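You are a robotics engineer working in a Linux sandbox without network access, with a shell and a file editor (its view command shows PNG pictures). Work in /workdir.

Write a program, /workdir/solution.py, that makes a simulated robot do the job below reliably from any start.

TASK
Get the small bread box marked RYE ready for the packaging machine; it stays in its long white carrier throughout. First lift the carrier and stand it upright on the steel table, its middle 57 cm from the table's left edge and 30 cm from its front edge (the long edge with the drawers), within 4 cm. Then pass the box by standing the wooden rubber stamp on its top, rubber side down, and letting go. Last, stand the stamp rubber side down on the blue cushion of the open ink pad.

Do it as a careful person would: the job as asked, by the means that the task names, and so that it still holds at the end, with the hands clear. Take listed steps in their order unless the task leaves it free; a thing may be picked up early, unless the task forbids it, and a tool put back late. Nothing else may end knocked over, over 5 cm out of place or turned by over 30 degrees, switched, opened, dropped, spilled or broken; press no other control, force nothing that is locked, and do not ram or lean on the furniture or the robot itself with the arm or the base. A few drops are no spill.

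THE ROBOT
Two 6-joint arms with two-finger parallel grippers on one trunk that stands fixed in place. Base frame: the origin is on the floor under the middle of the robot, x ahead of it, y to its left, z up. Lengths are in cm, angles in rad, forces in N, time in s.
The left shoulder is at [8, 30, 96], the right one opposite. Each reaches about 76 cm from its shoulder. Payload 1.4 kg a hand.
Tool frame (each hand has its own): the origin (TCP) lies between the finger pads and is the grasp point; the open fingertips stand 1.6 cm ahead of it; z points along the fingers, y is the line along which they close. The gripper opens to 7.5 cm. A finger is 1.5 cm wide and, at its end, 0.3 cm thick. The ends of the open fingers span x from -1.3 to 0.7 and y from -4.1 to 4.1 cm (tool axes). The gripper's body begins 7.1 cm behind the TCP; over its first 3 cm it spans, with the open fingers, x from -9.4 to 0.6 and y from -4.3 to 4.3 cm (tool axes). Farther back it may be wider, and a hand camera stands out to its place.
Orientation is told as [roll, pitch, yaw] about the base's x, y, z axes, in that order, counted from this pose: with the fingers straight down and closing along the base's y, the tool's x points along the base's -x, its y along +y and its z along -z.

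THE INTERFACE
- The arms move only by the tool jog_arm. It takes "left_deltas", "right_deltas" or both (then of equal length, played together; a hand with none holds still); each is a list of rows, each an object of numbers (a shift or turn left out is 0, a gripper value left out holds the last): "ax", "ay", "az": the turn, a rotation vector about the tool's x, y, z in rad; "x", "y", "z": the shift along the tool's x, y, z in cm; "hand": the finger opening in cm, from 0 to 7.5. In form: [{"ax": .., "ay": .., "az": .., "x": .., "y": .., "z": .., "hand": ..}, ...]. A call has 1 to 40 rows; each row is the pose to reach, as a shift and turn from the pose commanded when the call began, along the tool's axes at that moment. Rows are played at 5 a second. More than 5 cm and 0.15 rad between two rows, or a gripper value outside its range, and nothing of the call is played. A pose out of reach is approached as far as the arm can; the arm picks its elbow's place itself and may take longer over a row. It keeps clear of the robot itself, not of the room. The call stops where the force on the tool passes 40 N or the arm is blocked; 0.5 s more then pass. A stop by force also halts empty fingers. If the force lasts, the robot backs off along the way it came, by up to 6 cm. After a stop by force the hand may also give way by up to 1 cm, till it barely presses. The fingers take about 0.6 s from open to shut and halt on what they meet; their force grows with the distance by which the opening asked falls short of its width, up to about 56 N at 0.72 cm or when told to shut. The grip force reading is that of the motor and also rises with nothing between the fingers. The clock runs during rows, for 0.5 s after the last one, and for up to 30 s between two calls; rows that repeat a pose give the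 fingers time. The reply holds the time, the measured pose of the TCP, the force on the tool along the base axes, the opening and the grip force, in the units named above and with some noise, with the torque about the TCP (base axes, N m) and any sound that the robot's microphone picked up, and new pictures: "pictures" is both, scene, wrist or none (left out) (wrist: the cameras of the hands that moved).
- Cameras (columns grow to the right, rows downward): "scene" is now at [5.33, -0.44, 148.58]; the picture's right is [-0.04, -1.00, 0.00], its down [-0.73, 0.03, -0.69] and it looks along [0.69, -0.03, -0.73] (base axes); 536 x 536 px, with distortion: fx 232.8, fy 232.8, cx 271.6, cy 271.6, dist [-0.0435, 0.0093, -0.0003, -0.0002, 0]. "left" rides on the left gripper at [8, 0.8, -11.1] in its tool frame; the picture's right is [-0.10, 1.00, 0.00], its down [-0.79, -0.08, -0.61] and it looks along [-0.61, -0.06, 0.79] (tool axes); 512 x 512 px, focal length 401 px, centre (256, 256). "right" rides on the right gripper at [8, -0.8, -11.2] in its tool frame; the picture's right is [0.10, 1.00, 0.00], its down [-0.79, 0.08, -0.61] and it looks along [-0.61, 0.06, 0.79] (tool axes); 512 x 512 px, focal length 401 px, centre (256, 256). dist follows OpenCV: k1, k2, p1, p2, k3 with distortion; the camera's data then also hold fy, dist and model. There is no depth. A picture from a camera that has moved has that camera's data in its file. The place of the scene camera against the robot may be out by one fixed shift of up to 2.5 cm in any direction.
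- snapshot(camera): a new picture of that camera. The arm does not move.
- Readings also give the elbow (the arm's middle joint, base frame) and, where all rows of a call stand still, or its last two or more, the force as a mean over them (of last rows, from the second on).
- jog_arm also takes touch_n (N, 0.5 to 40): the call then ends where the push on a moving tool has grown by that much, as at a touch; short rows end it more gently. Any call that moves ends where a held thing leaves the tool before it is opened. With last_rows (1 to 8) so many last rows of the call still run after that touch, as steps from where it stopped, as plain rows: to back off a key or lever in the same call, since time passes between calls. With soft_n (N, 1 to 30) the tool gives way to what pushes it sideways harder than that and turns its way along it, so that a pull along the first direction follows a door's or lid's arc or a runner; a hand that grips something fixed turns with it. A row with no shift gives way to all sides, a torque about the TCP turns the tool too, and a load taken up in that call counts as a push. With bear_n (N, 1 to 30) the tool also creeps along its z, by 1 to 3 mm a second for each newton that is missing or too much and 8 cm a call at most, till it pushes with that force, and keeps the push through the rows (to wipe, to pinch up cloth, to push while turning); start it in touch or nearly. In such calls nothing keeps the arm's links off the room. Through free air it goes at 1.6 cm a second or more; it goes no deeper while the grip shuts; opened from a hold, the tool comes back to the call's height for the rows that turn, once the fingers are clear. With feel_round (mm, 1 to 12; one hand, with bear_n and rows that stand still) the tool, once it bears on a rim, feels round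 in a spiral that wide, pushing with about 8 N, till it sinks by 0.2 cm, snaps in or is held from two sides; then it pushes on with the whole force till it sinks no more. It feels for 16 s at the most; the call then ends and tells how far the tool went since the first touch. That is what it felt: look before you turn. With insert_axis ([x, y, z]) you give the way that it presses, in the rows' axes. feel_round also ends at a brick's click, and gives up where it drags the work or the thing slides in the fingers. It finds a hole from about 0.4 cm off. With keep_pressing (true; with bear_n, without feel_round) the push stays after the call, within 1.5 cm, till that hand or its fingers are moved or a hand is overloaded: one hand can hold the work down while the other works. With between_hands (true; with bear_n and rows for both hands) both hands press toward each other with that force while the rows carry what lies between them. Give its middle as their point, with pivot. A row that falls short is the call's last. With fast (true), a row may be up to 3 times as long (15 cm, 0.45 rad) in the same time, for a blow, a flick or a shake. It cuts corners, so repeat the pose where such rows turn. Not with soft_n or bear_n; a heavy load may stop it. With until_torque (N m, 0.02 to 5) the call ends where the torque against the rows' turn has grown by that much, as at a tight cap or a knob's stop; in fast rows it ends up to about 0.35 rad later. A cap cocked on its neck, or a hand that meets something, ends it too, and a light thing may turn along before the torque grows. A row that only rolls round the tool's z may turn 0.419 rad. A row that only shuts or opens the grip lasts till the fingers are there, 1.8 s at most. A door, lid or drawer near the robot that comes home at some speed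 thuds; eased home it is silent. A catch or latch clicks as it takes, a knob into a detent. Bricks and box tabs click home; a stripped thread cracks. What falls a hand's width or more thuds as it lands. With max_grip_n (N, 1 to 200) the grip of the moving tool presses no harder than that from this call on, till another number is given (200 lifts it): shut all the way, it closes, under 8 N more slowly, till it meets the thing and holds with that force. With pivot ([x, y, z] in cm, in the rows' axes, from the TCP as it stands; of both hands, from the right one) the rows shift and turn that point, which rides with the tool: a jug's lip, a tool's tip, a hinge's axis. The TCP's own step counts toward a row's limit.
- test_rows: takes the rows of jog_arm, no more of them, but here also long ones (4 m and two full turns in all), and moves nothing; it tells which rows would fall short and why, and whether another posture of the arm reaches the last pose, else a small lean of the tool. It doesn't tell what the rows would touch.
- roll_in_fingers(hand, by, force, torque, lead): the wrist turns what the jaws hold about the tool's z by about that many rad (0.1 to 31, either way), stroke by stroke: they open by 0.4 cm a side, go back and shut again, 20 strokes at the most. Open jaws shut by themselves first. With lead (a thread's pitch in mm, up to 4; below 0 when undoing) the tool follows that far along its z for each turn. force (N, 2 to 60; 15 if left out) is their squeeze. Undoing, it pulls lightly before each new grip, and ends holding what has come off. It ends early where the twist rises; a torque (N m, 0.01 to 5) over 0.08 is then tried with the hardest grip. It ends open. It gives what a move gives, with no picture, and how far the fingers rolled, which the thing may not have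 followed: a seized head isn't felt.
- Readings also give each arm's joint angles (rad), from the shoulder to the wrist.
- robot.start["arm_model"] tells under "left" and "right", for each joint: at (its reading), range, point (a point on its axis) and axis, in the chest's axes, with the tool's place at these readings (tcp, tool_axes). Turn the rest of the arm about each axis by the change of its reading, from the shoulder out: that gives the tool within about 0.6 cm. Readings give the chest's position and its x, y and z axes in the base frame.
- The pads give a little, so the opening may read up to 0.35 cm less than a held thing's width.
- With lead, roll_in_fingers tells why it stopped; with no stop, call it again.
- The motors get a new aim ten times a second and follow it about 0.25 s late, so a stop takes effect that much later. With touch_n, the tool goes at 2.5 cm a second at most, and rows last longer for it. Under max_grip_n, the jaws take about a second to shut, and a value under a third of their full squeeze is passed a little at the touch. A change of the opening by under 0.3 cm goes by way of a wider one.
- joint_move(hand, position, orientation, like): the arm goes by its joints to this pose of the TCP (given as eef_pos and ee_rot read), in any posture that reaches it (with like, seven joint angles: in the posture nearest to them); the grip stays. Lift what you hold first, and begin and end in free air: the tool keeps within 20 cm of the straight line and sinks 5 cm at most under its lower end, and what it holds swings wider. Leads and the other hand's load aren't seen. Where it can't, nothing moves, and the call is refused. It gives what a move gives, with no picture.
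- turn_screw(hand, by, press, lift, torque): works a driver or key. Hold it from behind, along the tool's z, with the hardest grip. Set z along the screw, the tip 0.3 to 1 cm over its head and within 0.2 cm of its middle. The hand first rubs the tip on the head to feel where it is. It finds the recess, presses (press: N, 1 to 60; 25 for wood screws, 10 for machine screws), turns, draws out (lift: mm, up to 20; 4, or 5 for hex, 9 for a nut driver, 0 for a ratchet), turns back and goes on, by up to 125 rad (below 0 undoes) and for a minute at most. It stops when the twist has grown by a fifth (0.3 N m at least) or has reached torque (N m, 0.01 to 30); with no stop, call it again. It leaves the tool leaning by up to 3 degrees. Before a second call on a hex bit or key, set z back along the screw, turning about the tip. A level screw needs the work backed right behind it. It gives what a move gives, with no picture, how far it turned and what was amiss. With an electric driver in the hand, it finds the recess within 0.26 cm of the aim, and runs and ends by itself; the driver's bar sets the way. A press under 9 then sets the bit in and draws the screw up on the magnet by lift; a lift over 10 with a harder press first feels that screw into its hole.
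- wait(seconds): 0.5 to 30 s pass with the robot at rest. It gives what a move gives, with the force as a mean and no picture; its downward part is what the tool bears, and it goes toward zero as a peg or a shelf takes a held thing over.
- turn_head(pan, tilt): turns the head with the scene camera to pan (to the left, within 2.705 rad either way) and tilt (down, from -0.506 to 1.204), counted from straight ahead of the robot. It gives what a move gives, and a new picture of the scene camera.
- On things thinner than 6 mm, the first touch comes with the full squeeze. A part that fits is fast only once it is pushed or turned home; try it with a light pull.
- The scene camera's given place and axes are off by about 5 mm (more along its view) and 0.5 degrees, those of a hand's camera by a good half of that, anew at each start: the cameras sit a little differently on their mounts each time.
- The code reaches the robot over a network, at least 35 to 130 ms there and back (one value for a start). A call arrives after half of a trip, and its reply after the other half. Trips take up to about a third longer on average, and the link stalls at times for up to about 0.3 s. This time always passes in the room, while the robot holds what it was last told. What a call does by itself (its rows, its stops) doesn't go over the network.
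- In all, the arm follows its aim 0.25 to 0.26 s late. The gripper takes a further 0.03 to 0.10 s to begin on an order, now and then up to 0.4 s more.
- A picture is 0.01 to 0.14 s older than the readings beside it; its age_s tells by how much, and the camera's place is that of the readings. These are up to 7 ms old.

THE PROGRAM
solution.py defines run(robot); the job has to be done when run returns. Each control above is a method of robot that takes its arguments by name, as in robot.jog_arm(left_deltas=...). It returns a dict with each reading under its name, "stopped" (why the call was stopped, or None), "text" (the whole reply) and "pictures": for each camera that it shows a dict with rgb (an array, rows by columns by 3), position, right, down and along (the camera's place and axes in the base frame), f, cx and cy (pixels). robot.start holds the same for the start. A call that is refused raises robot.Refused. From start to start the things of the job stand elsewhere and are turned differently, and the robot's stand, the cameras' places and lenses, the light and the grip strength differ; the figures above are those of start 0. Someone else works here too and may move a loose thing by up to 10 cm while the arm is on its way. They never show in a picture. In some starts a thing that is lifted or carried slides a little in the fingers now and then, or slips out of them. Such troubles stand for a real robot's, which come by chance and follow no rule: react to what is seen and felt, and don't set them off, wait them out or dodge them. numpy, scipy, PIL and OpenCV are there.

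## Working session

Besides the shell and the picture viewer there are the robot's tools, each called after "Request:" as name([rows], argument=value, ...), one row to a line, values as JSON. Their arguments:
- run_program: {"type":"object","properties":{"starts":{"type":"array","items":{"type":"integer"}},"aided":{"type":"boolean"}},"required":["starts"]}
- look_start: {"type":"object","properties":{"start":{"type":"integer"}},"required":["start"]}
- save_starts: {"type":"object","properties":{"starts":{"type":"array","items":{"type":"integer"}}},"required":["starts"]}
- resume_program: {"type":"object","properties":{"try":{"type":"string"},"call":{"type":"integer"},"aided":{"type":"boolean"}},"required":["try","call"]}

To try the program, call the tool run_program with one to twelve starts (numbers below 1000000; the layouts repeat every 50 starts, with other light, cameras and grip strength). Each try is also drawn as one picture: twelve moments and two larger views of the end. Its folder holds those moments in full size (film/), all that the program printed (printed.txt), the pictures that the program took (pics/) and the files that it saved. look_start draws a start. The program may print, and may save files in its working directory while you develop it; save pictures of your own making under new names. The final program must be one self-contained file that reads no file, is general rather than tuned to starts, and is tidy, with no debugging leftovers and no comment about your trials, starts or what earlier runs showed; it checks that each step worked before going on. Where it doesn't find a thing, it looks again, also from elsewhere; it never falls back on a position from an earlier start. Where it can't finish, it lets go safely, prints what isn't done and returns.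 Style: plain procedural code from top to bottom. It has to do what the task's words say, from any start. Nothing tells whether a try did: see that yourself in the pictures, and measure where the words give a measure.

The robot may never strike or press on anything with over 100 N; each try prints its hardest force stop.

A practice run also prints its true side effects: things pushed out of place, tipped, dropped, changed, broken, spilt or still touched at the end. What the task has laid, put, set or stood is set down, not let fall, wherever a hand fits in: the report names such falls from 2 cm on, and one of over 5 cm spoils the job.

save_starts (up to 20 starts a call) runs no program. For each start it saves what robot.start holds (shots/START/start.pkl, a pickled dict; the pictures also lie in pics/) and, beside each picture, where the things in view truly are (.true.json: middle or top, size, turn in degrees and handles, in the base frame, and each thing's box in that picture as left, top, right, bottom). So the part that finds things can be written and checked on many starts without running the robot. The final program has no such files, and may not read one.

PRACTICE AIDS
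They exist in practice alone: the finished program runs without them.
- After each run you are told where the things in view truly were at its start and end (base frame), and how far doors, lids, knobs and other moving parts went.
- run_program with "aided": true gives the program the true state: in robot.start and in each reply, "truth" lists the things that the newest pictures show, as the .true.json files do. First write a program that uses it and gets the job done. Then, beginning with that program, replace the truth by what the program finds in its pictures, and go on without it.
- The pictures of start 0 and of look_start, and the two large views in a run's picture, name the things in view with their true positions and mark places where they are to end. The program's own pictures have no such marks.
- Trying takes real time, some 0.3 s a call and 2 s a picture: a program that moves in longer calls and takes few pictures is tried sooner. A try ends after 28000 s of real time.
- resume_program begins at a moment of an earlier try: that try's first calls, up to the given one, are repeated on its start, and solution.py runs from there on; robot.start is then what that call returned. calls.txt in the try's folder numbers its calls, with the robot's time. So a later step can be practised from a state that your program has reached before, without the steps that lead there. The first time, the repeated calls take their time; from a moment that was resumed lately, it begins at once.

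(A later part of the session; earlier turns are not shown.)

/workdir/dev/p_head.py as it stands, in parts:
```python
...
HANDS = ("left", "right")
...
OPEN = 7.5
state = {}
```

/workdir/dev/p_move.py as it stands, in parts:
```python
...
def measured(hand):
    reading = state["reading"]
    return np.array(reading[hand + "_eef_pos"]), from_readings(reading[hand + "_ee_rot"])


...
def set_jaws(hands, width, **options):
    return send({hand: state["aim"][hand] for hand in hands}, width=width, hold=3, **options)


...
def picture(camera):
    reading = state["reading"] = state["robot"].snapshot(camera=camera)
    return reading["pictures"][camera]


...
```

```bash
cd /workdir/dev; ls -la; cat p_head.py p_geo.py p_move.py
```

```text
total 9748
drwxr-xr-x 2 agent agent    4096 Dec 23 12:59 .
drwxr-xr-x 7 agent agent    4096 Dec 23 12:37 ..
-rw-r--r-- 1 agent agent    2701 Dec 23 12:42 ba.py
-rw-r--r-- 1 agent agent    3585 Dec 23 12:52 base.py
-rw-r--r-- 1 agent agent     657 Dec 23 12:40 cal.py
-rw-r--r-- 1 agent agent     832 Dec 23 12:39 cam.py
-rw-r--r-- 1 agent agent    1774 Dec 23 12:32 kin.py
-rw-r--r-- 1 agent agent 4645719 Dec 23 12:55 m.png
-rw-r--r-- 1 agent agent     617 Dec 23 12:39 mm.py
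-rw-r--r-- 1 agent agent    1057 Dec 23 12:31 mont.py
-rw-r--r-- 1 agent agent    7151 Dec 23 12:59 p_aid.py
-rw-r--r-- 1 agent agent    1553 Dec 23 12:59 p_dbg.py
-rw-r--r-- 1 agent agent    2566 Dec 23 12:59 p_geo.py
-rw-r--r-- 1 agent agent    1102 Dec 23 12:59 p_head.py
-rw-r--r-- 1 agent agent    3342 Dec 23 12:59 p_move.py
-rw-r--r-- 1 agent agent     955 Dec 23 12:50 reach.py
-rw-r--r-- 1 agent agent     487 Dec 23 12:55 stiff.py
-rw-r--r-- 1 agent agent     686 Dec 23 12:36 tab.py
-rw-r--r-- 1 agent agent 1204698 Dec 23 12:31 z.png
-rw-r--r-- 1 agent agent 1456083 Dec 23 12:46 z1.png
-rw-r--r-- 1 agent agent 1209451 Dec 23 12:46 z2.png
-rw-r--r-- 1 agent agent  392228 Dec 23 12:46 z3.png
-rw-r--r-- 1 agent agent  981889 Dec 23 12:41 z4.png
-rw-r--r-- 1 agent agent     774 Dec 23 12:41 zoom.py
"""Move the bread carrier to its place, pass the RYE box with the stamp, put the stamp on the ink pad.

Lengths are in cm. Headings, dips and yaws are in degrees. A pose is a pair (position, rotation matrix).
"""
import cv2
import numpy as np
from scipy.spatial.transform import Rotation

HANDS = ("left", "right")
UP = np.array([0.0, 0.0, 1.0])

# The workplace
TABLE_Z = 86.0
GOAL_FROM_FRONT, GOAL_FROM_LEFT = 30.0, 57.0
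BOX_TOP = 11.5
CUSHION_TOP = 1.4

# The carrier in its own frame: origin on the table under its middle, x to its back, y to its left
END_WALL_Y = {"left": 19.0, "right": -18.65}
FRONT_WALL_BACK, FRONT_WALL_TOP = -5.9, 11.85
CARRIER_HALF = np.array([7.3, 19.35, 6.9])
LOAD_PER_HAND = 5.6

# The stamp in its own frame: origin in the middle of the rubber, x along the block
KNOB_Z = 6.2

# The arms
SWIVEL = {"left": np.array([6.0, 30.0, 96.0]), "right": np.array([6.0, -30.0, 96.0])}
UPPER_ARM, FOREARM, WRIST_LINK = 26.4, 25.2, 7.4
WRIST_IN_TOOL = np.array([-4.4, 0.0, -16.6])
STIFFNESS = (1000.0, 8000.0, 8000.0)  # wrist, elbow, shoulder in N cm per rad
OPEN = 7.5

state = {}


# ---------------------------------------------------------------- geometry

def turn(yaw):
    return Rotation.from_euler("z", yaw, degrees=True).as_matrix()


def spin(vector):
    return Rotation.from_rotvec(vector).as_matrix()


def from_readings(angles):
    return Rotation.from_euler("xyz", angles).as_matrix() @ np.diag([-1.0, 1.0, -1.0])


def attitude(dip, heading):
    """Jaws level, fingers pointing along the heading and dipping below the horizontal."""
    return from_readings(np.radians([0.0, dip - 90.0, heading]))


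def bearing(vector):
    return float(np.degrees(np.arctan2(vector[1], vector[0])))


def wrap(angle, period=180.0):
    return (angle + period / 2) % period - period / 2


def unit(vector):
    return vector / np.linalg.norm(vector, axis=-1, keepdims=True)


def between(start, end, share):
    twist = Rotation.from_matrix(end[1] @ start[1].T).as_rotvec()
    return start[0] + (end[0] - start[0]) * share, spin(twist * share) @ start[1]


def shifted(pose, shift):
    return pose[0] + np.asarray(shift, float), pose[1]


def arm_shape(hand, pose):
    """Wrist, elbow and shoulder points for a tool pose, their common axis, and the reach to spare."""
    position, axes = pose
    hinge = position + axes @ WRIST_IN_TOOL
    outward = unit((hinge - SWIVEL[hand]) * [1, 1, 0])
    side = np.cross(UP, outward)
    link = unit(axes[:, 2] - side * (axes[:, 2] @ side))
    wrist, shoulder = hinge - WRIST_LINK * link, SWIVEL[hand] + 2.0 * outward
    span = np.linalg.norm(wrist - shoulder)
    opening = np.arccos(np.clip((UPPER_ARM ** 2 + span ** 2 - FOREARM ** 2) / (2 * UPPER_ARM * span), -1, 1))
    elbow = shoulder + UPPER_ARM * spin(-side * opening) @ unit(wrist - shoulder)
    forearm = unit(wrist - elbow)
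    wrist_bend = np.arctan2(np.cross(forearm, link) @ side, forearm @ link) - 0.24
    spare = UPPER_ARM + FOREARM - span
    if abs(wrist_bend) > 1.48 or abs(axes[:, 2] @ side) > 0.93 or span < 14.0:
        spare = -10.0
    return (wrist, elbow, shoulder), side, spare


def spare_reach(hand, pose):
    return arm_shape(hand, pose)[2]


def against_sag(hand, pose, load):
    """The pose to command so that the soft joints give way to the wanted one under a load in N."""
    joints, side, _ = arm_shape(hand, pose)
    position, axes = pose
    for joint, stiffness in zip(joints, STIFFNESS):
        lever = np.cross(side, UP) @ (pose[0] - joint) + 2.0
        lift = spin(-side * load * lever / stiffness)
        position, axes = joint + lift @ (position - joint), lift @ axes
    return position, axes


# ---------------------------------------------------------------- moving

def measured(hand):
    reading = state["reading"]
    return np.array(reading[hand + "_eef_pos"]), from_readings(reading[hand + "_ee_rot"])


def opening(hand):
    return state["reading"][hand + "_gripper_width"]


def send(goals, width=None, step=3.0, hold=0, **options):
    """Command the hands straight to their goal poses. False if the call was cut short."""
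    aim = state["aim"]
    moves = {hand: np.r_[aim[hand][1].T @ (goal[0] - aim[hand][0]),
                         Rotation.from_matrix(aim[hand][1].T @ goal[1]).as_rotvec()]
             for hand, goal in goals.items()}
    needed = max(max(np.linalg.norm(m[:3]) / step, np.linalg.norm(m[3:]) / (0.04 * step)) for m in moves.values())
    count = int(np.clip(np.ceil(needed), 1, 40 - hold))
    grip = {} if width is None else {"hand": width}
    for hand, move in moves.items():
        options[hand + "_deltas"] = [
            dict(zip(("x", "y", "z", "ax", "ay", "az"), (move * min(row / count, 1.0)).tolist()), **grip)
            for row in range(1, count + hold + 1)]
    reading = state["reading"] = state["robot"].jog_arm(**options)
    for hand, goal in goals.items():
        cut_short = reading["stopped"] or hand + " hand out of reach" in reading["text"]
        aim[hand] = measured(hand) if cut_short else goal
    return not reading["stopped"]


def move(goals, step=3.0, within=0.3):
    """Move through free air, then make up for what the soft joints fall short."""
    if not send(goals, step=step):
        return False
    for _ in range(3):
        now = {hand: measured(hand) for hand in goals}
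        off = [hand for hand in goals if np.linalg.norm(goals[hand][0] - now[hand][0]) > within]
        if not off:
            break
        aim = state["aim"]
        if any(np.linalg.norm(aim[hand][0] - now[hand][0]) > 2.5 for hand in off):
            return False
        if not send({hand: shifted(aim[hand], 0.8 * (goals[hand][0] - now[hand][0])) for hand in off}, step=step):
            return False
    return True


def set_jaws(hands, width, **options):
    return send({hand: state["aim"][hand] for hand in hands}, width=width, hold=3, **options)


def relax(hands):
    """Command the hands to where they are, so that they push on nothing."""
    send({hand: measured(hand) for hand in hands}, step=1.5)


def picture(camera):
    reading = state["reading"] = state["robot"].snapshot(camera=camera)
    return reading["pictures"][camera]


def park(hands=HANDS):
    """Take the hands up and aside, out of the head's view of the table."""
    goals = {hand: (np.array([28.0, 48.0 * side, 110.0]), attitude(35, 25 * side))
             for hand, side in zip(HANDS, (1, -1)) if hand in hands}
    goals = {hand: goal for hand, goal in goals.items() if np.linalg.norm(goal[0] - measured(hand)[0]) > 3}
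    if not goals:
        return
    raised = {}
    for hand in goals:
        position, axes = measured(hand)
        pose = (np.r_[position[:2], max(position[2], 109.0)], attitude(35, bearing(np.cross(axes[:, 1], UP))))
        while spare_reach(hand, pose) < 0.5 and np.linalg.norm(pose[0] - SWIVEL[hand]) > 45:
            pose = shifted(pose, unit((SWIVEL[hand] - position) * [1, 1, 0]))
        raised[hand] = pose
    send(raised)
    send(goals, step=3.6)
```

```bash
cd /workdir/dev; cat p_aid.py p_dbg.py; cat cam.py mm.py; ls ../runs
```

```text
def T(name):
    t = state['truth'][name]
    return t
def show(*names):
    for n in names:
        t = state['truth'].get(n)
        if t: print('     ', n, t['centre'], t['yaw'], t['tilt'], t['foot_top_z'])

def wall_grip(hand, dip, depth):
    clearance = 0.0 if hand == "left" else 0.4
    slope = np.radians(dip)
    z = FRONT_WALL_TOP + clearance - depth * np.tan(slope) + 0.65 / np.cos(slope)
    return np.array([FRONT_WALL_BACK + depth, END_WALL_Y[hand], z]), attitude(dip, 0)

def placed(frame, pose):
    return frame[0] + frame[1] @ pose[0], frame[1] @ pose[1]

def within_reach(frame, grips, spare=0.15):
    back = unit((SWIVEL["left"] - frame[0]) * [1, 1, 0])
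    for short in np.arange(0, 12, 0.2):
        trial = shifted(frame, back * short)
        if all(spare_reach(h, placed(trial, g)) > spare for h, g in grips.items()):
            break
    return trial, short

def plan_carry(goal):
    best = None
    for yaw in (0, 4, 8):
        for dip, depth in ((35, 4.2), (30, 4.0), (25, 3.6), (20, 3.2), (15, 2.9)):
            for rdip in (30, 20, 10):
                grips = {"left": wall_grip("left", dip, depth), "right": wall_grip("right", rdip, 4.0)}
                short = within_reach((goal + UP * 0.5, turn(yaw)), grips, 0.15)[1]
                roomy = within_reach((goal + UP * 3, turn(yaw)), grips, 1.0)[1]
                cost = short + 0.1 * roomy + 0.02 * yaw - 0.02 * dip - 0.005 * rdip
                if best is None or cost < best[0]:
                    best = cost, yaw, grips, (yaw, dip, rdip, short)
    print('carry plan', best[3])
    return best[1], best[2]

def run(robot):
    state.update(robot=robot, reading=robot.start)
    state["aim"] = {h: measured(h) for h in HANDS}
    send({h: shifted(measured(h), UP * 9) for h in HANDS})
    park()
    state["reading"] = robot.turn_head(pan=0.08, tilt=0.87)
    tb = T('buffer tableT')['top']; G = np.array([tb[0] - 9, tb[1] + 14, 86])
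    car = lambda: (np.r_[T('walled loaf carrier')['centre'][:2], 86], turn(T('walled loaf carrier')['yaw']))
    show('walled loaf carrier', 'rubber stamp', 'ink pad')
    yaw, grips = plan_carry(G)
    for attempt in range(3):
        for k in range(3):
            C = car()
            send({h: placed(C, (np.array([-13, y, 15.]), attitude(35, 0))) for h, y in zip(HANDS, (13, -12.5))}, pictures='both')
            show('walled loaf carrier')
            if np.linalg.norm(C[0] - car()[0]) < 1: break
        C = car()
        send({h: placed(C, shifted(g, [-4, 0, 5])) for h, g in grips.items()})
        move({h: placed(C, shifted(g, [0, 0, 3])) for h, g in grips.items()}, step=1.5, within=0.5)
        send({h: shifted(state['aim'][h], -UP * 3.6) for h in HANDS}, step=1.0, pictures='both')
        show('walled loaf carrier')
        set_jaws(HANDS, 0, pictures='scene')
        show('walled loaf carrier')
        C = car()
        held = {h: (C[1].T @ (measured(h)[0] - C[0]), C[1].T @ measured(h)[1]) for h in HANDS}
        end = (G, turn(yaw))
        way = [shifted(between(C, end, t), UP * 4) for t in (0, .33, .66, 1)] + [shifted(end, UP * 1.5), shifted(end, -UP * .7)]
        ok = True
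        for w in way:
            w = within_reach(w, held)[0]
            send({h: against_sag(h, placed(w, held[h]), LOAD_PER_HAND) for h in HANDS}, step=1.5, pictures='both')
            show('walled loaf carrier', 'small rye bread box')
            if min(opening(h) for h in HANDS) < .4: ok = False; break
        send({h: (np.r_[measured(h)[0][:2], 86 + held[h][0][2]], measured(h)[1]) for h in HANDS}, step=1)
        relax(HANDS)
        set_jaws(HANDS, OPEN, pictures='scene')
        show('walled loaf carrier')
        send({h: shifted(measured(h), [-2, 0, 4.5]) for h in HANDS}, step=1.5)
        send({h: shifted(measured(h), [-10, 0, 3]) for h in HANDS})
        park()
        picture('scene')
        show('walled loaf carrier', 'small rye bread box', 'rubber stamp', 'ink pad')
        print('CARRIER OFF', np.linalg.norm(car()[0] - G))
        if ok: break

    def stamp():
        t = T('rubber stamp'); return np.r_[t['centre'][:2], t['foot_top_z'][0]], t['yaw'], t['tilt']
    def reach(h, foot, dip):
        hd = bearing(foot - SWIVEL[h]); return spare_reach(h, (foot + UP * (KNOB_Z + 1.5), attitude(dip, hd))) > .3
    def transfer(h, dip, target, turn_to=None):
        foot, syaw, tilt = stamp()
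        if tilt > 20: print('STAMP DOWN'); return False
        hd = bearing(foot - SWIVEL[h]); hd2 = bearing(target() - SWIVEL[h])
        if turn_to is not None:
            e = wrap(turn_to - syaw - (hd2 - hd)); hd -= np.clip(e * .65, -45, 45); hd2 += np.clip(e * .35, -25, 25)
        R = attitude(dip, hd); back = turn(hd) @ [-1, 0, 0]
        if measured(h)[0][2] > 107: send({h: (np.r_[(foot + 9 * back)[:2], 109], R)})
        for k in range(3):
            foot = stamp()[0]
            send({h: (foot + UP * (KNOB_Z + 2.5) + 8 * back, R)}, pictures='both'); show('rubber stamp')
            if np.linalg.norm(foot - stamp()[0]) < 1: break
        move({h: (foot + UP * KNOB_Z, R)}, step=1.5)
        picture(h)
        set_jaws([h], 0, max_grip_n=30, pictures='both'); show('rubber stamp')
        off = measured(h)[0] - stamp()[0]
        R2 = attitude(dip, hd2); back2 = turn(hd2) @ [-1, 0, 0]; off = turn(hd2 - hd) @ off
        t = target()
        a = foot + UP * (KNOB_Z + 3.5); b = t + off + UP * 3
        way = [(a + back, R)]
        lane = car()[0][0] - 16
        if foot[2] > 90: way += [(np.r_[lane, a[1], a[2]], R), (np.r_[lane, a[1], b[2]], R)]
        if t[2] > 90: way += [(np.r_[min(lane, a[0]), a[1], a[2]], R), (np.r_[lane, b[1], a[2]], R2), (np.r_[lane, b[1], b[2]], R2)]
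        elif turn_to is not None: way += [(b + 6 * back2 + turn(hd2) @ [0, 6, -1], R2)]
        way += [(b + back2, R2)]
        for w in way:
            send({h: w}, step=2, pictures='both'); show('rubber stamp')
            if opening(h) < 1: print('STAMP LOST'); break
        else:
            t = target()
            move({h: (t + off + UP * 1.2, R2)}, step=1.5)
            send({h: shifted(state['aim'][h], -UP * 2.0)}, step=.7, pictures='both'); show('rubber stamp')
            relax([h])
        set_jaws([h], OPEN, pictures='both'); show('rubber stamp')
        send({h: shifted(measured(h), 8 * back2 + UP * 2.5)}, step=2, pictures='both'); show('rubber stamp')
        return True
    box = lambda: np.r_[T('small rye bread box')['centre'][:2], 97.5]
    pad = lambda: np.array(T('ink padT')['top'])
    relay = lambda: np.array([G[0] - 19, G[1] + 22, 86])
    if not reach('right', stamp()[0], 30):
        if not transfer('left', 35, relay): return
        park()
    dip = [d for d in (35, 30, 25, 22, 20) if reach('right', box() - [2, 0, 0], d) and reach('right', stamp()[0], d) or d == 20][0]
    if not transfer('right', dip, lambda: box() - [0 if reach('right', box(), dip) else 2, 0, 0]): return
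    if not transfer('right', dip, relay): return
    park(); picture('scene')
    if not transfer('left', 35 if reach('left', pad() + [2, 0, 0], 35) else 30, pad, T('ink padT')['yaw']): return
    park(); picture('scene'); show('rubber stamp'); print(T('ink padT'))


# ---------------------------------------------------------------- development only
import pickle
LOG = []
class Spy:
    def __init__(self, robot):
        self.robot = robot; self.start = robot.start; self.Refused = robot.Refused
        self.note('start', {}, robot.start)
    def note(self, name, kw, r):
        LOG.append((name, {k: v for k, v in r.items() if k != 'pictures'}, list(r.get('pictures') or {}), dict(state.get('aim', {}))))
        if 'truth' in r:
            for t in r['truth']:
                state.setdefault('truth', {})[t['name'] + ('T' if 'top' in t else '')] = t
        if name == 'jog_arm':
            for h in HANDS:
                if h + '_deltas' in kw:
                    R = from_readings(r[h + '_ee_rot'])
                    print('  #%d %s %s dip %.0f hd %.0f F %s w %.2f/%.0f t %.0f' % (len(LOG) - 1, h, r[h + '_eef_pos'], np.degrees(np.arcsin(-R[2, 2])), bearing(np.cross(R[:, 1], UP)), r[h + '_force'], r[h + '_gripper_width'], r[h + '_gripper_force'], r['clock']))
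        elif name != 'start':
            print('  #%d %s %s' % (len(LOG) - 1, name, kw))
        for l in r['text'].split('\n'):
            if not l.startswith(('clock', 'left_', 'right_', 'chest', 'head', 'stops so far')) and 'joints allow' not in l: print('   TEXT', l)
    def __getattr__(self, name):
        def call(**kw):
            r = getattr(self.robot, name)(**kw); self.note(name, kw, r); return r
        return call
_run = run
def run(robot):
    try: _run(Spy(robot))
    finally: pickle.dump(LOG, open('log.pkl', 'wb'))
import numpy as np, json, pickle, cv2
from scipy.spatial.transform import Rotation as Rot
def axes(c): return np.array([c['right'],c['down'],c['along']],float)
def proj(c,P):
    X=(np.asarray(P,float)-np.array(c['position']))@axes(c).T
    x,y=X[...,0]/X[...,2],X[...,1]/X[...,2]
    if 'dist' in c:
        k1,k2,p1,p2,k3=c['dist'];r=x*x+y*y;g=1+k1*r+k2*r*r+k3*r**3
        x,y=x*g+2*p1*x*y+p2*(r+2*x*x),y*g+p1*(r+2*y*y)+2*p2*x*y
    return np.stack([c['f']*x+c['cx'],c.get('fy',c['f'])*y+c['cy']],-1)
def corners(t):
    s=np.array(t['size'])/2;a=np.radians(t['yaw']);R=Rot.from_euler('z',a).as_matrix()
    g=np.array([[i,j,k] for i in(-1,1) for j in(-1,1) for k in(-1,1)])
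    return np.array(t['centre'])+(g*s)@R.T
def load(path):
    c=json.load(open(path+'.json'));c['rgb']=cv2.imread(path+'.png')[...,::-1].copy();return c
import sys,cv2,numpy as np,glob
# usage: mm.py out cols size files...
out,cols,size=sys.argv[1],int(sys.argv[2]),int(sys.argv[3])
ims=[]
for f in sys.argv[4:]:
    im=cv2.imread(f)
    if 'left' in f.split('/')[-1] or 'right' in f.split('/')[-1]: im=im[::-1,::-1].copy()
    im=cv2.resize(im,(size,size),interpolation=cv2.INTER_CUBIC if size>im.shape[0] else cv2.INTER_AREA)
    cv2.putText(im,f.split('/')[1][-8:]+' '+f.split('/')[-1][:-4],(5,18),0,.55,(0,255,255),2)
    ims.append(im)
while len(ims)%cols: ims.append(ims[0]*0)
cv2.imwrite(out,np.vstack([np.hstack(ims[i:i+cols]) for i in range(0,len(ims),cols)]))
002_start1
004_start0
005_start0
006_start1
007_start2
007_start3
```

```bash
cd /workdir; cut -c1-220 runs/007_start2/printed.txt | head -230
```

```text
  #1 left [39.63, 30.19, 96.94] dip 89 hd 0 F [-0.2, -0.7, -1.4] w 7.49/0 t 1
  #1 right [30.53, -30.05, 96.97] dip 89 hd -0 F [0.7, 0.0, -3.9] w 7.49/0 t 1
  #2 left [39.54, 30.17, 108.97] dip 36 hd 0 F [2.4, -0.6, 3.6] w 7.49/0 t 4
  #2 right [30.58, -30.05, 109.06] dip 35 hd -0 F [2.7, 1.7, 4.2] w 7.49/0 t 4
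  #3 left [27.89, 48.1, 109.82] dip 35 hd 25 F [0.5, -1.4, -0.9] w 7.49/0 t 6
  #3 right [27.78, -47.83, 109.49] dip 36 hd -25 F [0.1, 3.0, -4.2] w 7.49/0 t 6
  #4 turn_head {'pan': 0.08, 'tilt': 0.87}
      walled loaf carrier [51.0, -15.1, 92.9] 0.0 0 [86.0, 99.8]
      rubber stamp [43.5, 13.5, 89.9] -169.0 0 [86.0, 93.8]
      ink pad [60.4, 25.7, 86.8] 41.0 0 [86.0, 87.6]
carry plan (0, 25, 30, np.float64(0.0))
  #5 left [37.97, -1.79, 101.01] dip 35 hd 0 F [-1.4, 4.4, -0.5] w 7.49/0 t 11
  #5 right [37.93, -27.58, 101.24] dip 35 hd 0 F [0.7, -1.8, 3.3] w 7.49/0 t 11
      walled loaf carrier [51.0, -15.1, 92.9] 0.0 0 [86.0, 99.8]
  #6 left [44.69, 3.9, 101.61] dip 26 hd 0 F [4.0, -6.4, 2.7] w 7.49/0 t 13
  #6 right [44.78, -33.44, 101.41] dip 31 hd -0 F [1.7, 1.6, 0.1] w 7.49/0 t 13
  #7 left [48.17, 4.24, 99.81] dip 25 hd 0 F [-7.3, 4.3, -1.4] w 7.49/0 t 14
  #7 right [48.69, -33.73, 99.41] dip 31 hd 0 F [-5.5, 0.4, -0.6] w 7.49/0 t 14
  #8 left [48.63, 3.85, 99.87] dip 25 hd 0 F [-2.5, 2.3, -0.2] w 7.49/0 t 15
  #9 right [49.22, -33.79, 99.67] dip 30 hd 0 F [-4.1, 0.1, -1.4] w 7.49/0 t 16
  #10 left [49.04, 3.65, 96.97] dip 25 hd 0 F [0.0, -0.7, 2.0] w 7.49/0 t 17
  #10 right [49.61, -33.82, 96.87] dip 29 hd 0 F [0.5, -1.4, 1.8] w 7.49/0 t 17
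      walled loaf carrier [51.0, -15.1, 92.9] 0.0 0 [86.0, 99.8]
  #11 left [49.04, 3.94, 96.91] dip 25 hd -0 F [-0.6, 1.1, 2.2] w 0.80/50 t 19
  #11 right [49.53, -33.64, 96.78] dip 29 hd -1 F [0.3, -1.6, 2.2] w 0.84/50 t 19
      walled loaf carrier [51.0, -15.2, 92.9] 0.0 0 [86.0, 99.8]
  #12 left [49.14, 4.03, 99.64] dip 26 hd -1 F [-0.2, 0.7, -10.4] w 0.80/50 t 21
  #12 right [49.6, -33.5, 100.28] dip 30 hd -2 F [-1.2, -0.3, -8.1] w 0.80/50 t 21
      walled loaf carrier [50.9, -15.2, 95.4] 0.0 2 [88.2, 102.7]
      small rye bread box [51.4, -15.0, 94.5] -90.0 2 [88.8, 100.2]
  #13 left [54.01, 4.07, 98.79] dip 29 hd -4 F [-1.4, 0.7, -2.0] w 0.77/51 t 23
  #13 right [57.7, -33.76, 106.34] dip 19 hd -1 F [-0.4, -0.5, -0.5] w 0.00/36 t 23
   TEXT stopped in row 5 (right hand): the held thing left the tool; the commanded pose is now the measured one
      walled loaf carrier [55.1, -15.1, 93.8] -3.0 3 [86.0, 101.5]
      small rye bread box [55.6, -15.0, 92.9] -93.0 3 [87.1, 98.7]
  #14 left [54.11, 3.94, 97.05] dip 29 hd -4 F [-1.3, 1.7, -0.6] w 0.80/50 t 26
  #14 right [58.84, -33.88, 100.61] dip 13 hd -1 F [-0.9, -0.6, 6.9] w 0.00/36 t 26
  #15 left [54.14, 3.99, 97.06] dip 29 hd -3 F [-0.1, 0.2, 1.3] w 0.80/50 t 27
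  #15 right [58.87, -33.93, 100.83] dip 13 hd -1 F [-1.1, -0.9, 0.1] w 0.00/36 t 27
  #16 left [54.16, 4.01, 97.03] dip 30 hd -3 F [0.2, 1.1, -0.6] w 7.46/0 t 29
  #16 right [58.87, -33.95, 100.83] dip 12 hd -1 F [-0.5, -0.8, 1.3] w 7.49/0 t 29
      walled loaf carrier [55.3, -15.2, 92.9] -3.0 0 [86.0, 99.8]
  #17 left [52.58, 3.96, 101.37] dip 28 hd -3 F [2.6, -1.8, -1.4] w 7.46/0 t 31
  #17 right [56.82, -33.84, 104.44] dip 14 hd -1 F [-0.3, -0.4, -2.7] w 7.49/0 t 31
  #18 left [43.26, 3.68, 104.71] dip 26 hd -4 F [2.6, -2.6, 0.0] w 7.46/0 t 32
  #18 right [47.03, -33.54, 107.67] dip 13 hd -1 F [2.7, -0.4, 2.1] w 7.49/0 t 32
  #19 left [43.4, 3.57, 109.6] dip 33 hd -3 F [-5.4, 5.3, -5.0] w 7.46/0 t 34
  #19 right [46.81, -33.36, 108.92] dip 35 hd -1 F [-3.6, -0.1, -3.1] w 7.49/0 t 34
  #20 left [27.74, 47.86, 109.14] dip 34 hd 26 F [1.8, 0.6, 0.1] w 7.46/0 t 37
  #20 right [28.23, -48.04, 110.05] dip 35 hd -25 F [1.2, 0.1, 1.4] w 7.49/0 t 37
  #21 snapshot {'camera': 'scene'}
   TEXT taken
      walled loaf carrier [55.3, -15.2, 92.9] -3.0 0 [86.0, 99.8]
      small rye bread box [55.8, -15.1, 92.0] -93.0 0 [86.5, 97.5]
      rubber stamp [43.5, 13.5, 89.9] -169.0 0 [86.0, 93.8]
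      ink pad [60.4, 25.7, 86.8] 41.0 0 [86.0, 87.6]
CARRIER OFF 15.701273833673499
  #22 left [43.32, -1.31, 101.34] dip 33 hd -3 F [0.6, -0.3, 0.3] w 7.46/0 t 42
  #22 right [41.42, -27.11, 100.81] dip 36 hd -3 F [1.4, 0.0, 1.0] w 7.49/0 t 42
      walled loaf carrier [55.3, -15.2, 92.9] -3.0 0 [86.0, 99.8]
  #23 left [50.37, 4.09, 102.15] dip 24 hd -3 F [0.7, -1.7, -0.5] w 7.46/0 t 43
  #23 right [48.17, -33.29, 101.3] dip 31 hd -3 F [-6.5, 0.3, -3.0] w 7.49/0 t 43
  #24 left [54.05, 4.1, 100.6] dip 24 hd -3 F [-4.0, 3.4, -1.9] w 7.46/0 t 44
  #24 right [52.12, -33.6, 99.42] dip 31 hd -3 F [-8.0, 1.0, -1.6] w 7.49/0 t 44
  #25 left [54.24, 3.82, 100.57] dip 23 hd -3 F [-0.9, 1.6, 1.9] w 7.46/0 t 45
  #26 left [54.2, 3.8, 100.26] dip 23 hd -3 F [0.0, -0.9, 2.1] w 7.46/0 t 46
  #27 left [54.38, 3.59, 96.72] dip 23 hd -3 F [0.3, -0.8, 2.6] w 7.46/0 t 48
  #27 right [52.65, -33.64, 97.15] dip 29 hd -3 F [-0.1, 0.3, 3.3] w 7.49/0 t 48
      walled loaf carrier [55.3, -15.2, 92.9] -3.0 0 [86.0, 99.8]
  #28 left [54.4, 3.87, 96.69] dip 23 hd -3 F [-0.5, 1.7, 2.0] w 0.80/50 t 49
  #28 right [52.69, -33.57, 96.86] dip 29 hd -5 F [-0.7, -2.8, 2.2] w 0.84/50 t 49
      walled loaf carrier [55.4, -15.2, 92.9] -3.0 0 [86.0, 99.8]
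  #29 left [54.92, 3.8, 99.79] dip 22 hd -4 F [3.5, -1.2, -9.1] w 0.80/50 t 52
  #29 right [52.8, -33.63, 100.44] dip 29 hd -5 F [2.2, -2.1, -5.5] w 0.80/50 t 52
      walled loaf carrier [55.6, -15.5, 95.9] -3.0 1 [88.8, 103.1]
      small rye bread box [56.1, -15.4, 95.0] -93.0 1 [89.4, 100.6]
  #30 left [59.38, 4.15, 101.36] dip 21 hd -3 F [-7.1, 5.3, -9.5] w 0.80/50 t 53
  #30 right [57.97, -33.38, 101.71] dip 28 hd -3 F [-8.8, -0.2, -6.7] w 0.80/50 t 53
      walled loaf carrier [60.5, -15.0, 97.4] -2.0 1 [90.4, 104.5]
      small rye bread box [61.0, -14.9, 96.6] -92.0 1 [90.9, 102.2]
  #31 left [64.97, 3.24, 109.4] dip 11 hd -2 F [-7.2, 4.4, -1.9] w 0.00/37 t 54
  #31 right [63.16, -33.86, 100.64] dip 29 hd -2 F [-10.5, 0.7, -9.8] w 0.80/50 t 54
      walled loaf carrier [65.2, -15.9, 94.7] -1.0 5 [86.0, 103.3]
      small rye bread box [65.6, -15.8, 93.7] -91.0 5 [87.7, 99.8]
  #32 left [65.0, 3.27, 109.22] dip 11 hd -2 F [-2.8, 2.2, -1.4] w 0.00/37 t 55
  #32 right [62.62, -34.08, 99.59] dip 32 hd -3 F [0.9, -0.4, -0.9] w 0.80/50 t 55
   TEXT stopped in row 2 (left hand): the held thing left the tool; the commanded pose is now the measured one
  #33 left [65.0, 3.27, 109.22] dip 11 hd -2 F [-1.6, 1.0, -1.2] w 0.00/37 t 56
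  #33 right [62.62, -34.08, 99.58] dip 32 hd -3 F [-0.1, -1.4, -1.2] w 0.80/50 t 56
  #34 left [65.01, 3.27, 109.29] dip 11 hd -2 F [-0.6, 1.0, -0.8] w 7.49/0 t 58
  #34 right [62.94, -34.13, 100.0] dip 30 hd -3 F [2.6, -1.6, -0.6] w 7.49/0 t 58
      walled loaf carrier [64.8, -16.2, 92.9] -2.0 0 [86.0, 99.8]
  #35 left [63.37, 3.14, 112.98] dip 11 hd -2 F [-1.2, 1.0, -2.8] w 7.49/0 t 60
  #35 right [61.4, -33.98, 104.48] dip 29 hd -2 F [0.6, 0.7, -3.0] w 7.49/0 t 60
  #36 left [53.66, 3.07, 115.99] dip 11 hd -2 F [5.4, -4.8, 2.8] w 7.49/0 t 61
  #36 right [52.03, -33.72, 108.26] dip 26 hd -2 F [4.9, 0.1, 2.7] w 7.49/0 t 61
  #37 left [50.12, 5.09, 116.36] dip 34 hd -3 F [-6.2, 5.1, -8.6] w 7.49/0 t 62
  #37 right [52.08, -33.52, 109.66] dip 32 hd -1 F [-6.5, 0.1, -5.0] w 7.49/0 t 62
  #38 left [27.92, 47.95, 109.83] dip 35 hd 25 F [-0.1, -2.4, -1.1] w 7.49/0 t 66
  #38 right [28.54, -48.35, 110.27] dip 32 hd -24 F [1.9, 0.0, 2.2] w 7.49/0 t 66
  #39 snapshot {'camera': 'scene'}
   TEXT taken
      walled loaf carrier [64.8, -16.2, 92.9] -2.0 0 [86.0, 99.8]
      small rye bread box [65.3, -15.9, 92.0] -92.0 0 [86.5, 97.5]
      rubber stamp [43.5, 13.5, 89.9] -169.0 0 [86.0, 93.8]
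      ink pad [60.4, 25.7, 86.8] 41.0 0 [86.0, 87.6]
CARRIER OFF 6.31506136153878
  #40 left [52.4, -2.56, 101.63] dip 35 hd -2 F [-4.0, 5.3, -1.6] w 7.49/0 t 70
  #40 right [51.56, -28.21, 101.46] dip 33 hd -1 F [-1.9, -0.6, 1.4] w 7.49/0 t 70
      walled loaf carrier [64.8, -16.2, 92.9] -2.0 0 [86.0, 99.8]
  #41 left [59.45, 2.89, 101.41] dip 25 hd -2 F [8.5, -7.3, 2.4] w 7.49/0 t 72
  #41 right [58.33, -34.26, 102.63] dip 28 hd -1 F [-4.9, 0.4, 2.0] w 7.49/0 t 72
  #42 left [63.02, 2.8, 100.26] dip 25 hd -2 F [-8.9, 5.3, -2.6] w 7.49/0 t 73
  #42 right [62.31, -34.47, 100.97] dip 28 hd -1 F [-7.4, 1.6, -0.9] w 7.49/0 t 73
  #43 right [62.69, -34.64, 100.77] dip 27 hd -1 F [3.5, -0.5, 2.6] w 7.49/0 t 74
  #44 right [62.36, -34.67, 99.58] dip 27 hd -1 F [1.1, 0.8, 1.5] w 7.49/0 t 75
  #45 left [63.17, 2.72, 97.4] dip 24 hd -2 F [0.9, -1.3, 2.2] w 7.49/0 t 76
  #45 right [63.12, -34.9, 97.3] dip 25 hd -1 F [0.6, 0.3, 3.3] w 7.49/0 t 76
      walled loaf carrier [64.8, -16.2, 92.9] -2.0 0 [86.0, 99.8]
  #46 left [63.2, 3.06, 97.19] dip 25 hd -2 F [-1.9, 1.2, 1.8] w 0.80/50 t 78
  #46 right [62.95, -34.7, 96.99] dip 25 hd -3 F [-0.7, -0.9, 3.9] w 0.84/50 t 78
      walled loaf carrier [64.8, -16.1, 92.9] -2.0 0 [86.0, 99.8]
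  #47 left [63.54, 3.17, 100.63] dip 25 hd -3 F [3.3, -1.2, -6.9] w 0.77/49 t 81
  #47 right [63.45, -34.45, 101.08] dip 24 hd -2 F [-5.0, -0.6, -9.1] w 0.80/50 t 81
      walled loaf carrier [65.2, -16.1, 96.3] -2.0 1 [89.0, 103.5]
      small rye bread box [65.8, -15.8, 95.4] -92.0 1 [89.7, 101.0]
  #48 left [65.1, 3.44, 102.35] dip 23 hd -2 F [-8.5, 5.2, -6.8] w 0.77/50 t 82
  #48 right [65.33, -34.17, 103.19] dip 22 hd -2 F [-7.1, 0.2, -6.3] w 0.80/50 t 82
      walled loaf carrier [67.1, -15.9, 98.4] -1.0 3 [90.8, 106.0]
      small rye bread box [67.7, -15.5, 97.5] -92.0 3 [91.6, 103.4]
  #49 left [66.91, 3.75, 102.02] dip 24 hd -1 F [-14.3, 7.9, -10.7] w 0.77/50 t 83
  #49 right [67.55, -33.89, 102.79] dip 23 hd -1 F [-9.4, 1.1, -7.5] w 0.80/50 t 83
      walled loaf carrier [69.1, -15.5, 98.0] -1.0 2 [90.4, 105.5]
      small rye bread box [69.6, -15.2, 97.1] -91.0 2 [91.3, 102.9]
  #50 left [68.79, 4.37, 101.76] dip 24 hd -1 F [-10.3, 6.1, -8.6] w 0.77/51 t 84
  #50 right [70.0, -33.32, 103.55] dip 22 hd -0 F [-8.9, -0.8, -6.5] w 0.80/50 t 84
      walled loaf carrier [71.4, -14.9, 98.7] 0.0 3 [91.1, 106.3]
      small rye bread box [71.9, -14.6, 97.8] -90.0 3 [91.9, 103.7]
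  #51 left [68.24, 4.12, 97.44] dip 27 hd -1 F [-5.7, 3.2, -1.6] w 0.80/50 t 86
  #51 right [69.04, -33.71, 98.12] dip 28 hd -1 F [-0.7, -0.8, -2.5] w 0.77/50 t 86
   TEXT stopped in row 2 (right hand): the arm was blocked; the commanded pose is now the measured one
      walled loaf carrier [70.3, -15.2, 93.4] 0.0 1 [86.0, 100.7]
      small rye bread box [70.7, -14.9, 92.4] -91.0 1 [86.8, 98.1]
  #52 left [69.38, 3.92, 97.89] dip 22 hd -1 F [15.4, -7.2, -3.1] w 0.77/50 t 87
  #52 right [70.37, -33.69, 99.15] dip 22 hd -0 F [4.5, -1.4, -2.3] w 0.80/50 t 87
      walled loaf carrier [72.0, -15.3, 94.0] 0.0 5 [86.0, 102.0]
      small rye bread box [72.4, -15.0, 93.2] -91.0 5 [87.0, 99.3]
  #53 left [69.38, 4.05, 97.51] dip 22 hd -1 F [4.4, -0.8, 1.4] w 0.80/50 t 89
  #53 right [70.28, -33.72, 97.62] dip 22 hd -1 F [0.0, -0.5, 1.0] w 0.80/50 t 89
  #54 left [69.37, 4.05, 97.51] dip 22 hd -1 F [-0.3, 0.6, -0.9] w 0.80/50 t 90
  #54 right [70.27, -33.73, 97.66] dip 22 hd -1 F [-0.7, -0.4, 0.0] w 0.80/50 t 90
  #55 left [69.4, 4.08, 97.43] dip 22 hd -1 F [-3.9, 2.9, -1.1] w 7.49/0 t 92
  #55 right [71.0, -33.86, 98.91] dip 18 hd 0 F [1.8, -0.7, 0.0] w 7.49/0 t 92
   TEXT left hand out of reach, approached as far as the arm can: row 1 (row 1: the arm is stretched; short by 0.0 cm and 0.052 rad)
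      walled loaf carrier [72.1, -15.2, 92.9] 0.0 0 [86.0, 99.8]
  #56 left [68.33, 3.99, 102.21] dip 23 hd -2 F [3.1, -0.8, -2.0] w 7.49/0 t 93
  #56 right [69.76, -33.78, 104.9] dip 15 hd 1 F [3.7, -0.7, -0.6] w 7.49/0 t 93
  #57 left [59.37, 3.79, 106.73] dip 23 hd -2 F [8.8, -5.9, 4.1] w 7.49/0 t 95
  #57 right [60.36, -33.55, 108.95] dip 11 hd 2 F [7.2, 0.5, 1.4] w 7.49/0 t 95
  #58 left [58.08, 4.5, 109.88] dip 36 hd -2 F [3.9, -3.8, 0.8] w 7.49/0 t 96
  #58 right [60.4, -33.37, 110.68] dip 30 hd 2 F [-6.0, -1.6, -5.1] w 7.49/0 t 96
  #59 left [28.39, 47.85, 111.39] dip 35 hd 25 F [-0.4, -2.7, -6.2] w 7.49/0 t 100
  #59 right [28.58, -48.14, 109.67] dip 30 hd -24 F [2.3, 1.7, -2.4] w 7.49/0 t 100
  #60 snapshot {'camera': 'scene'}
   TEXT taken
      walled loaf carrier [72.1, -15.2, 92.9] 0.0 0 [86.0, 99.8]
      small rye bread box [72.6, -14.8, 92.0] -90.0 0 [86.5, 97.5]
      rubber stamp [43.5, 13.5, 89.9] -169.0 0 [86.0, 93.8]
      ink pad [60.4, 25.7, 86.8] 41.0 0 [86.0, 87.6]
CARRIER OFF 1.1180339887498891
Traceback (most recent call last):
  File "solution.py", line 356, in run
    try: _run(Spy(robot))
         ~~~~^^^^^^^^^^^^
  File "solution.py", line 322, in run
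    if not transfer('right', dip, lambda: box() - [0 if reach('right', box(), dip) else 2, 0, 0]): return
           ~~~~~~~~^^^^^^^^^^^^^^^^^^^^^^^^^^^^^^^^^^^^^^^^^^^^^^^^^^^^^^^^^^^^^^^^^^^^^^^^^^^^^^
  File "solution.py", line 286, in transfer
    if measured(h)[0][2] > 107: send({h: (np.r_[(foot + 9 * back)[:2], 109], R)})
       ~~~~~~~~^^^
  File "solution.py", line 115, in measured
    return np.array(reading[hand + "_eef_pos"]), from_readings(reading[hand + "_ee_rot"])
                    ~~~~~~~^^^^^^^^^^^^^^^^^^^
KeyError: 'right_eef_pos'
```

View /workdir/runs/007_start2/film.png

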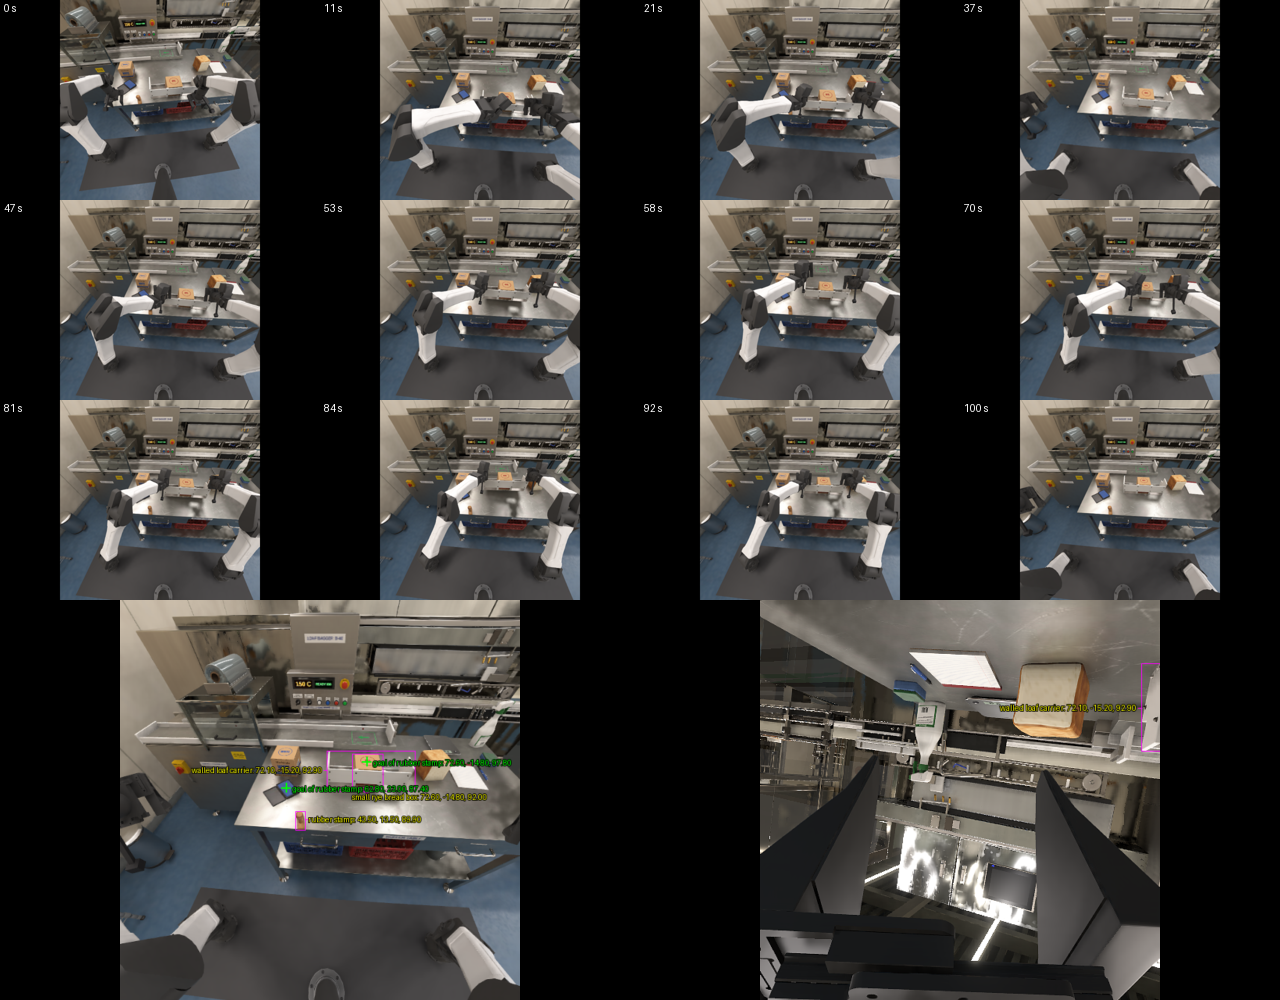

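```bash
cd /workdir/dev; python3 - <<'E'
s=open('p_move.py').read()
s=s.replace('''    reading = state["reading"] = state["robot"].snapshot(camera=camera)
    return reading["pictures"][camera]''','''    return state["robot"].snapshot(camera=camera)["pictures"][camera]''')
s=s.replace('''def relax(hands):''','''def let_go(hands):
    """Open the jaws. A free hand rests where it is commanded to."""
    set_jaws(hands, OPEN)
    state["aim"].update({hand: measured(hand) for hand in hands})


def relax(hands):''')
open('p_move.py','w').write(s)
s=open('p_aid.py').read()
s=s.replace("set_jaws(HANDS, OPEN, pictures='scene')","let_go(HANDS); picture('scene')")
s=s.replace("set_jaws([h], OPEN, pictures='both'); show","let_go([h]); picture(h); show")
s=s.replace("UP * 4) for t in","UP * 3.3) for t in")
open('p_aid.py','w').write(s)
E
cat p_head.py p_geo.py p_move.py p_aid.py p_dbg.py > ../solution.py
```

```text
(no output)
```

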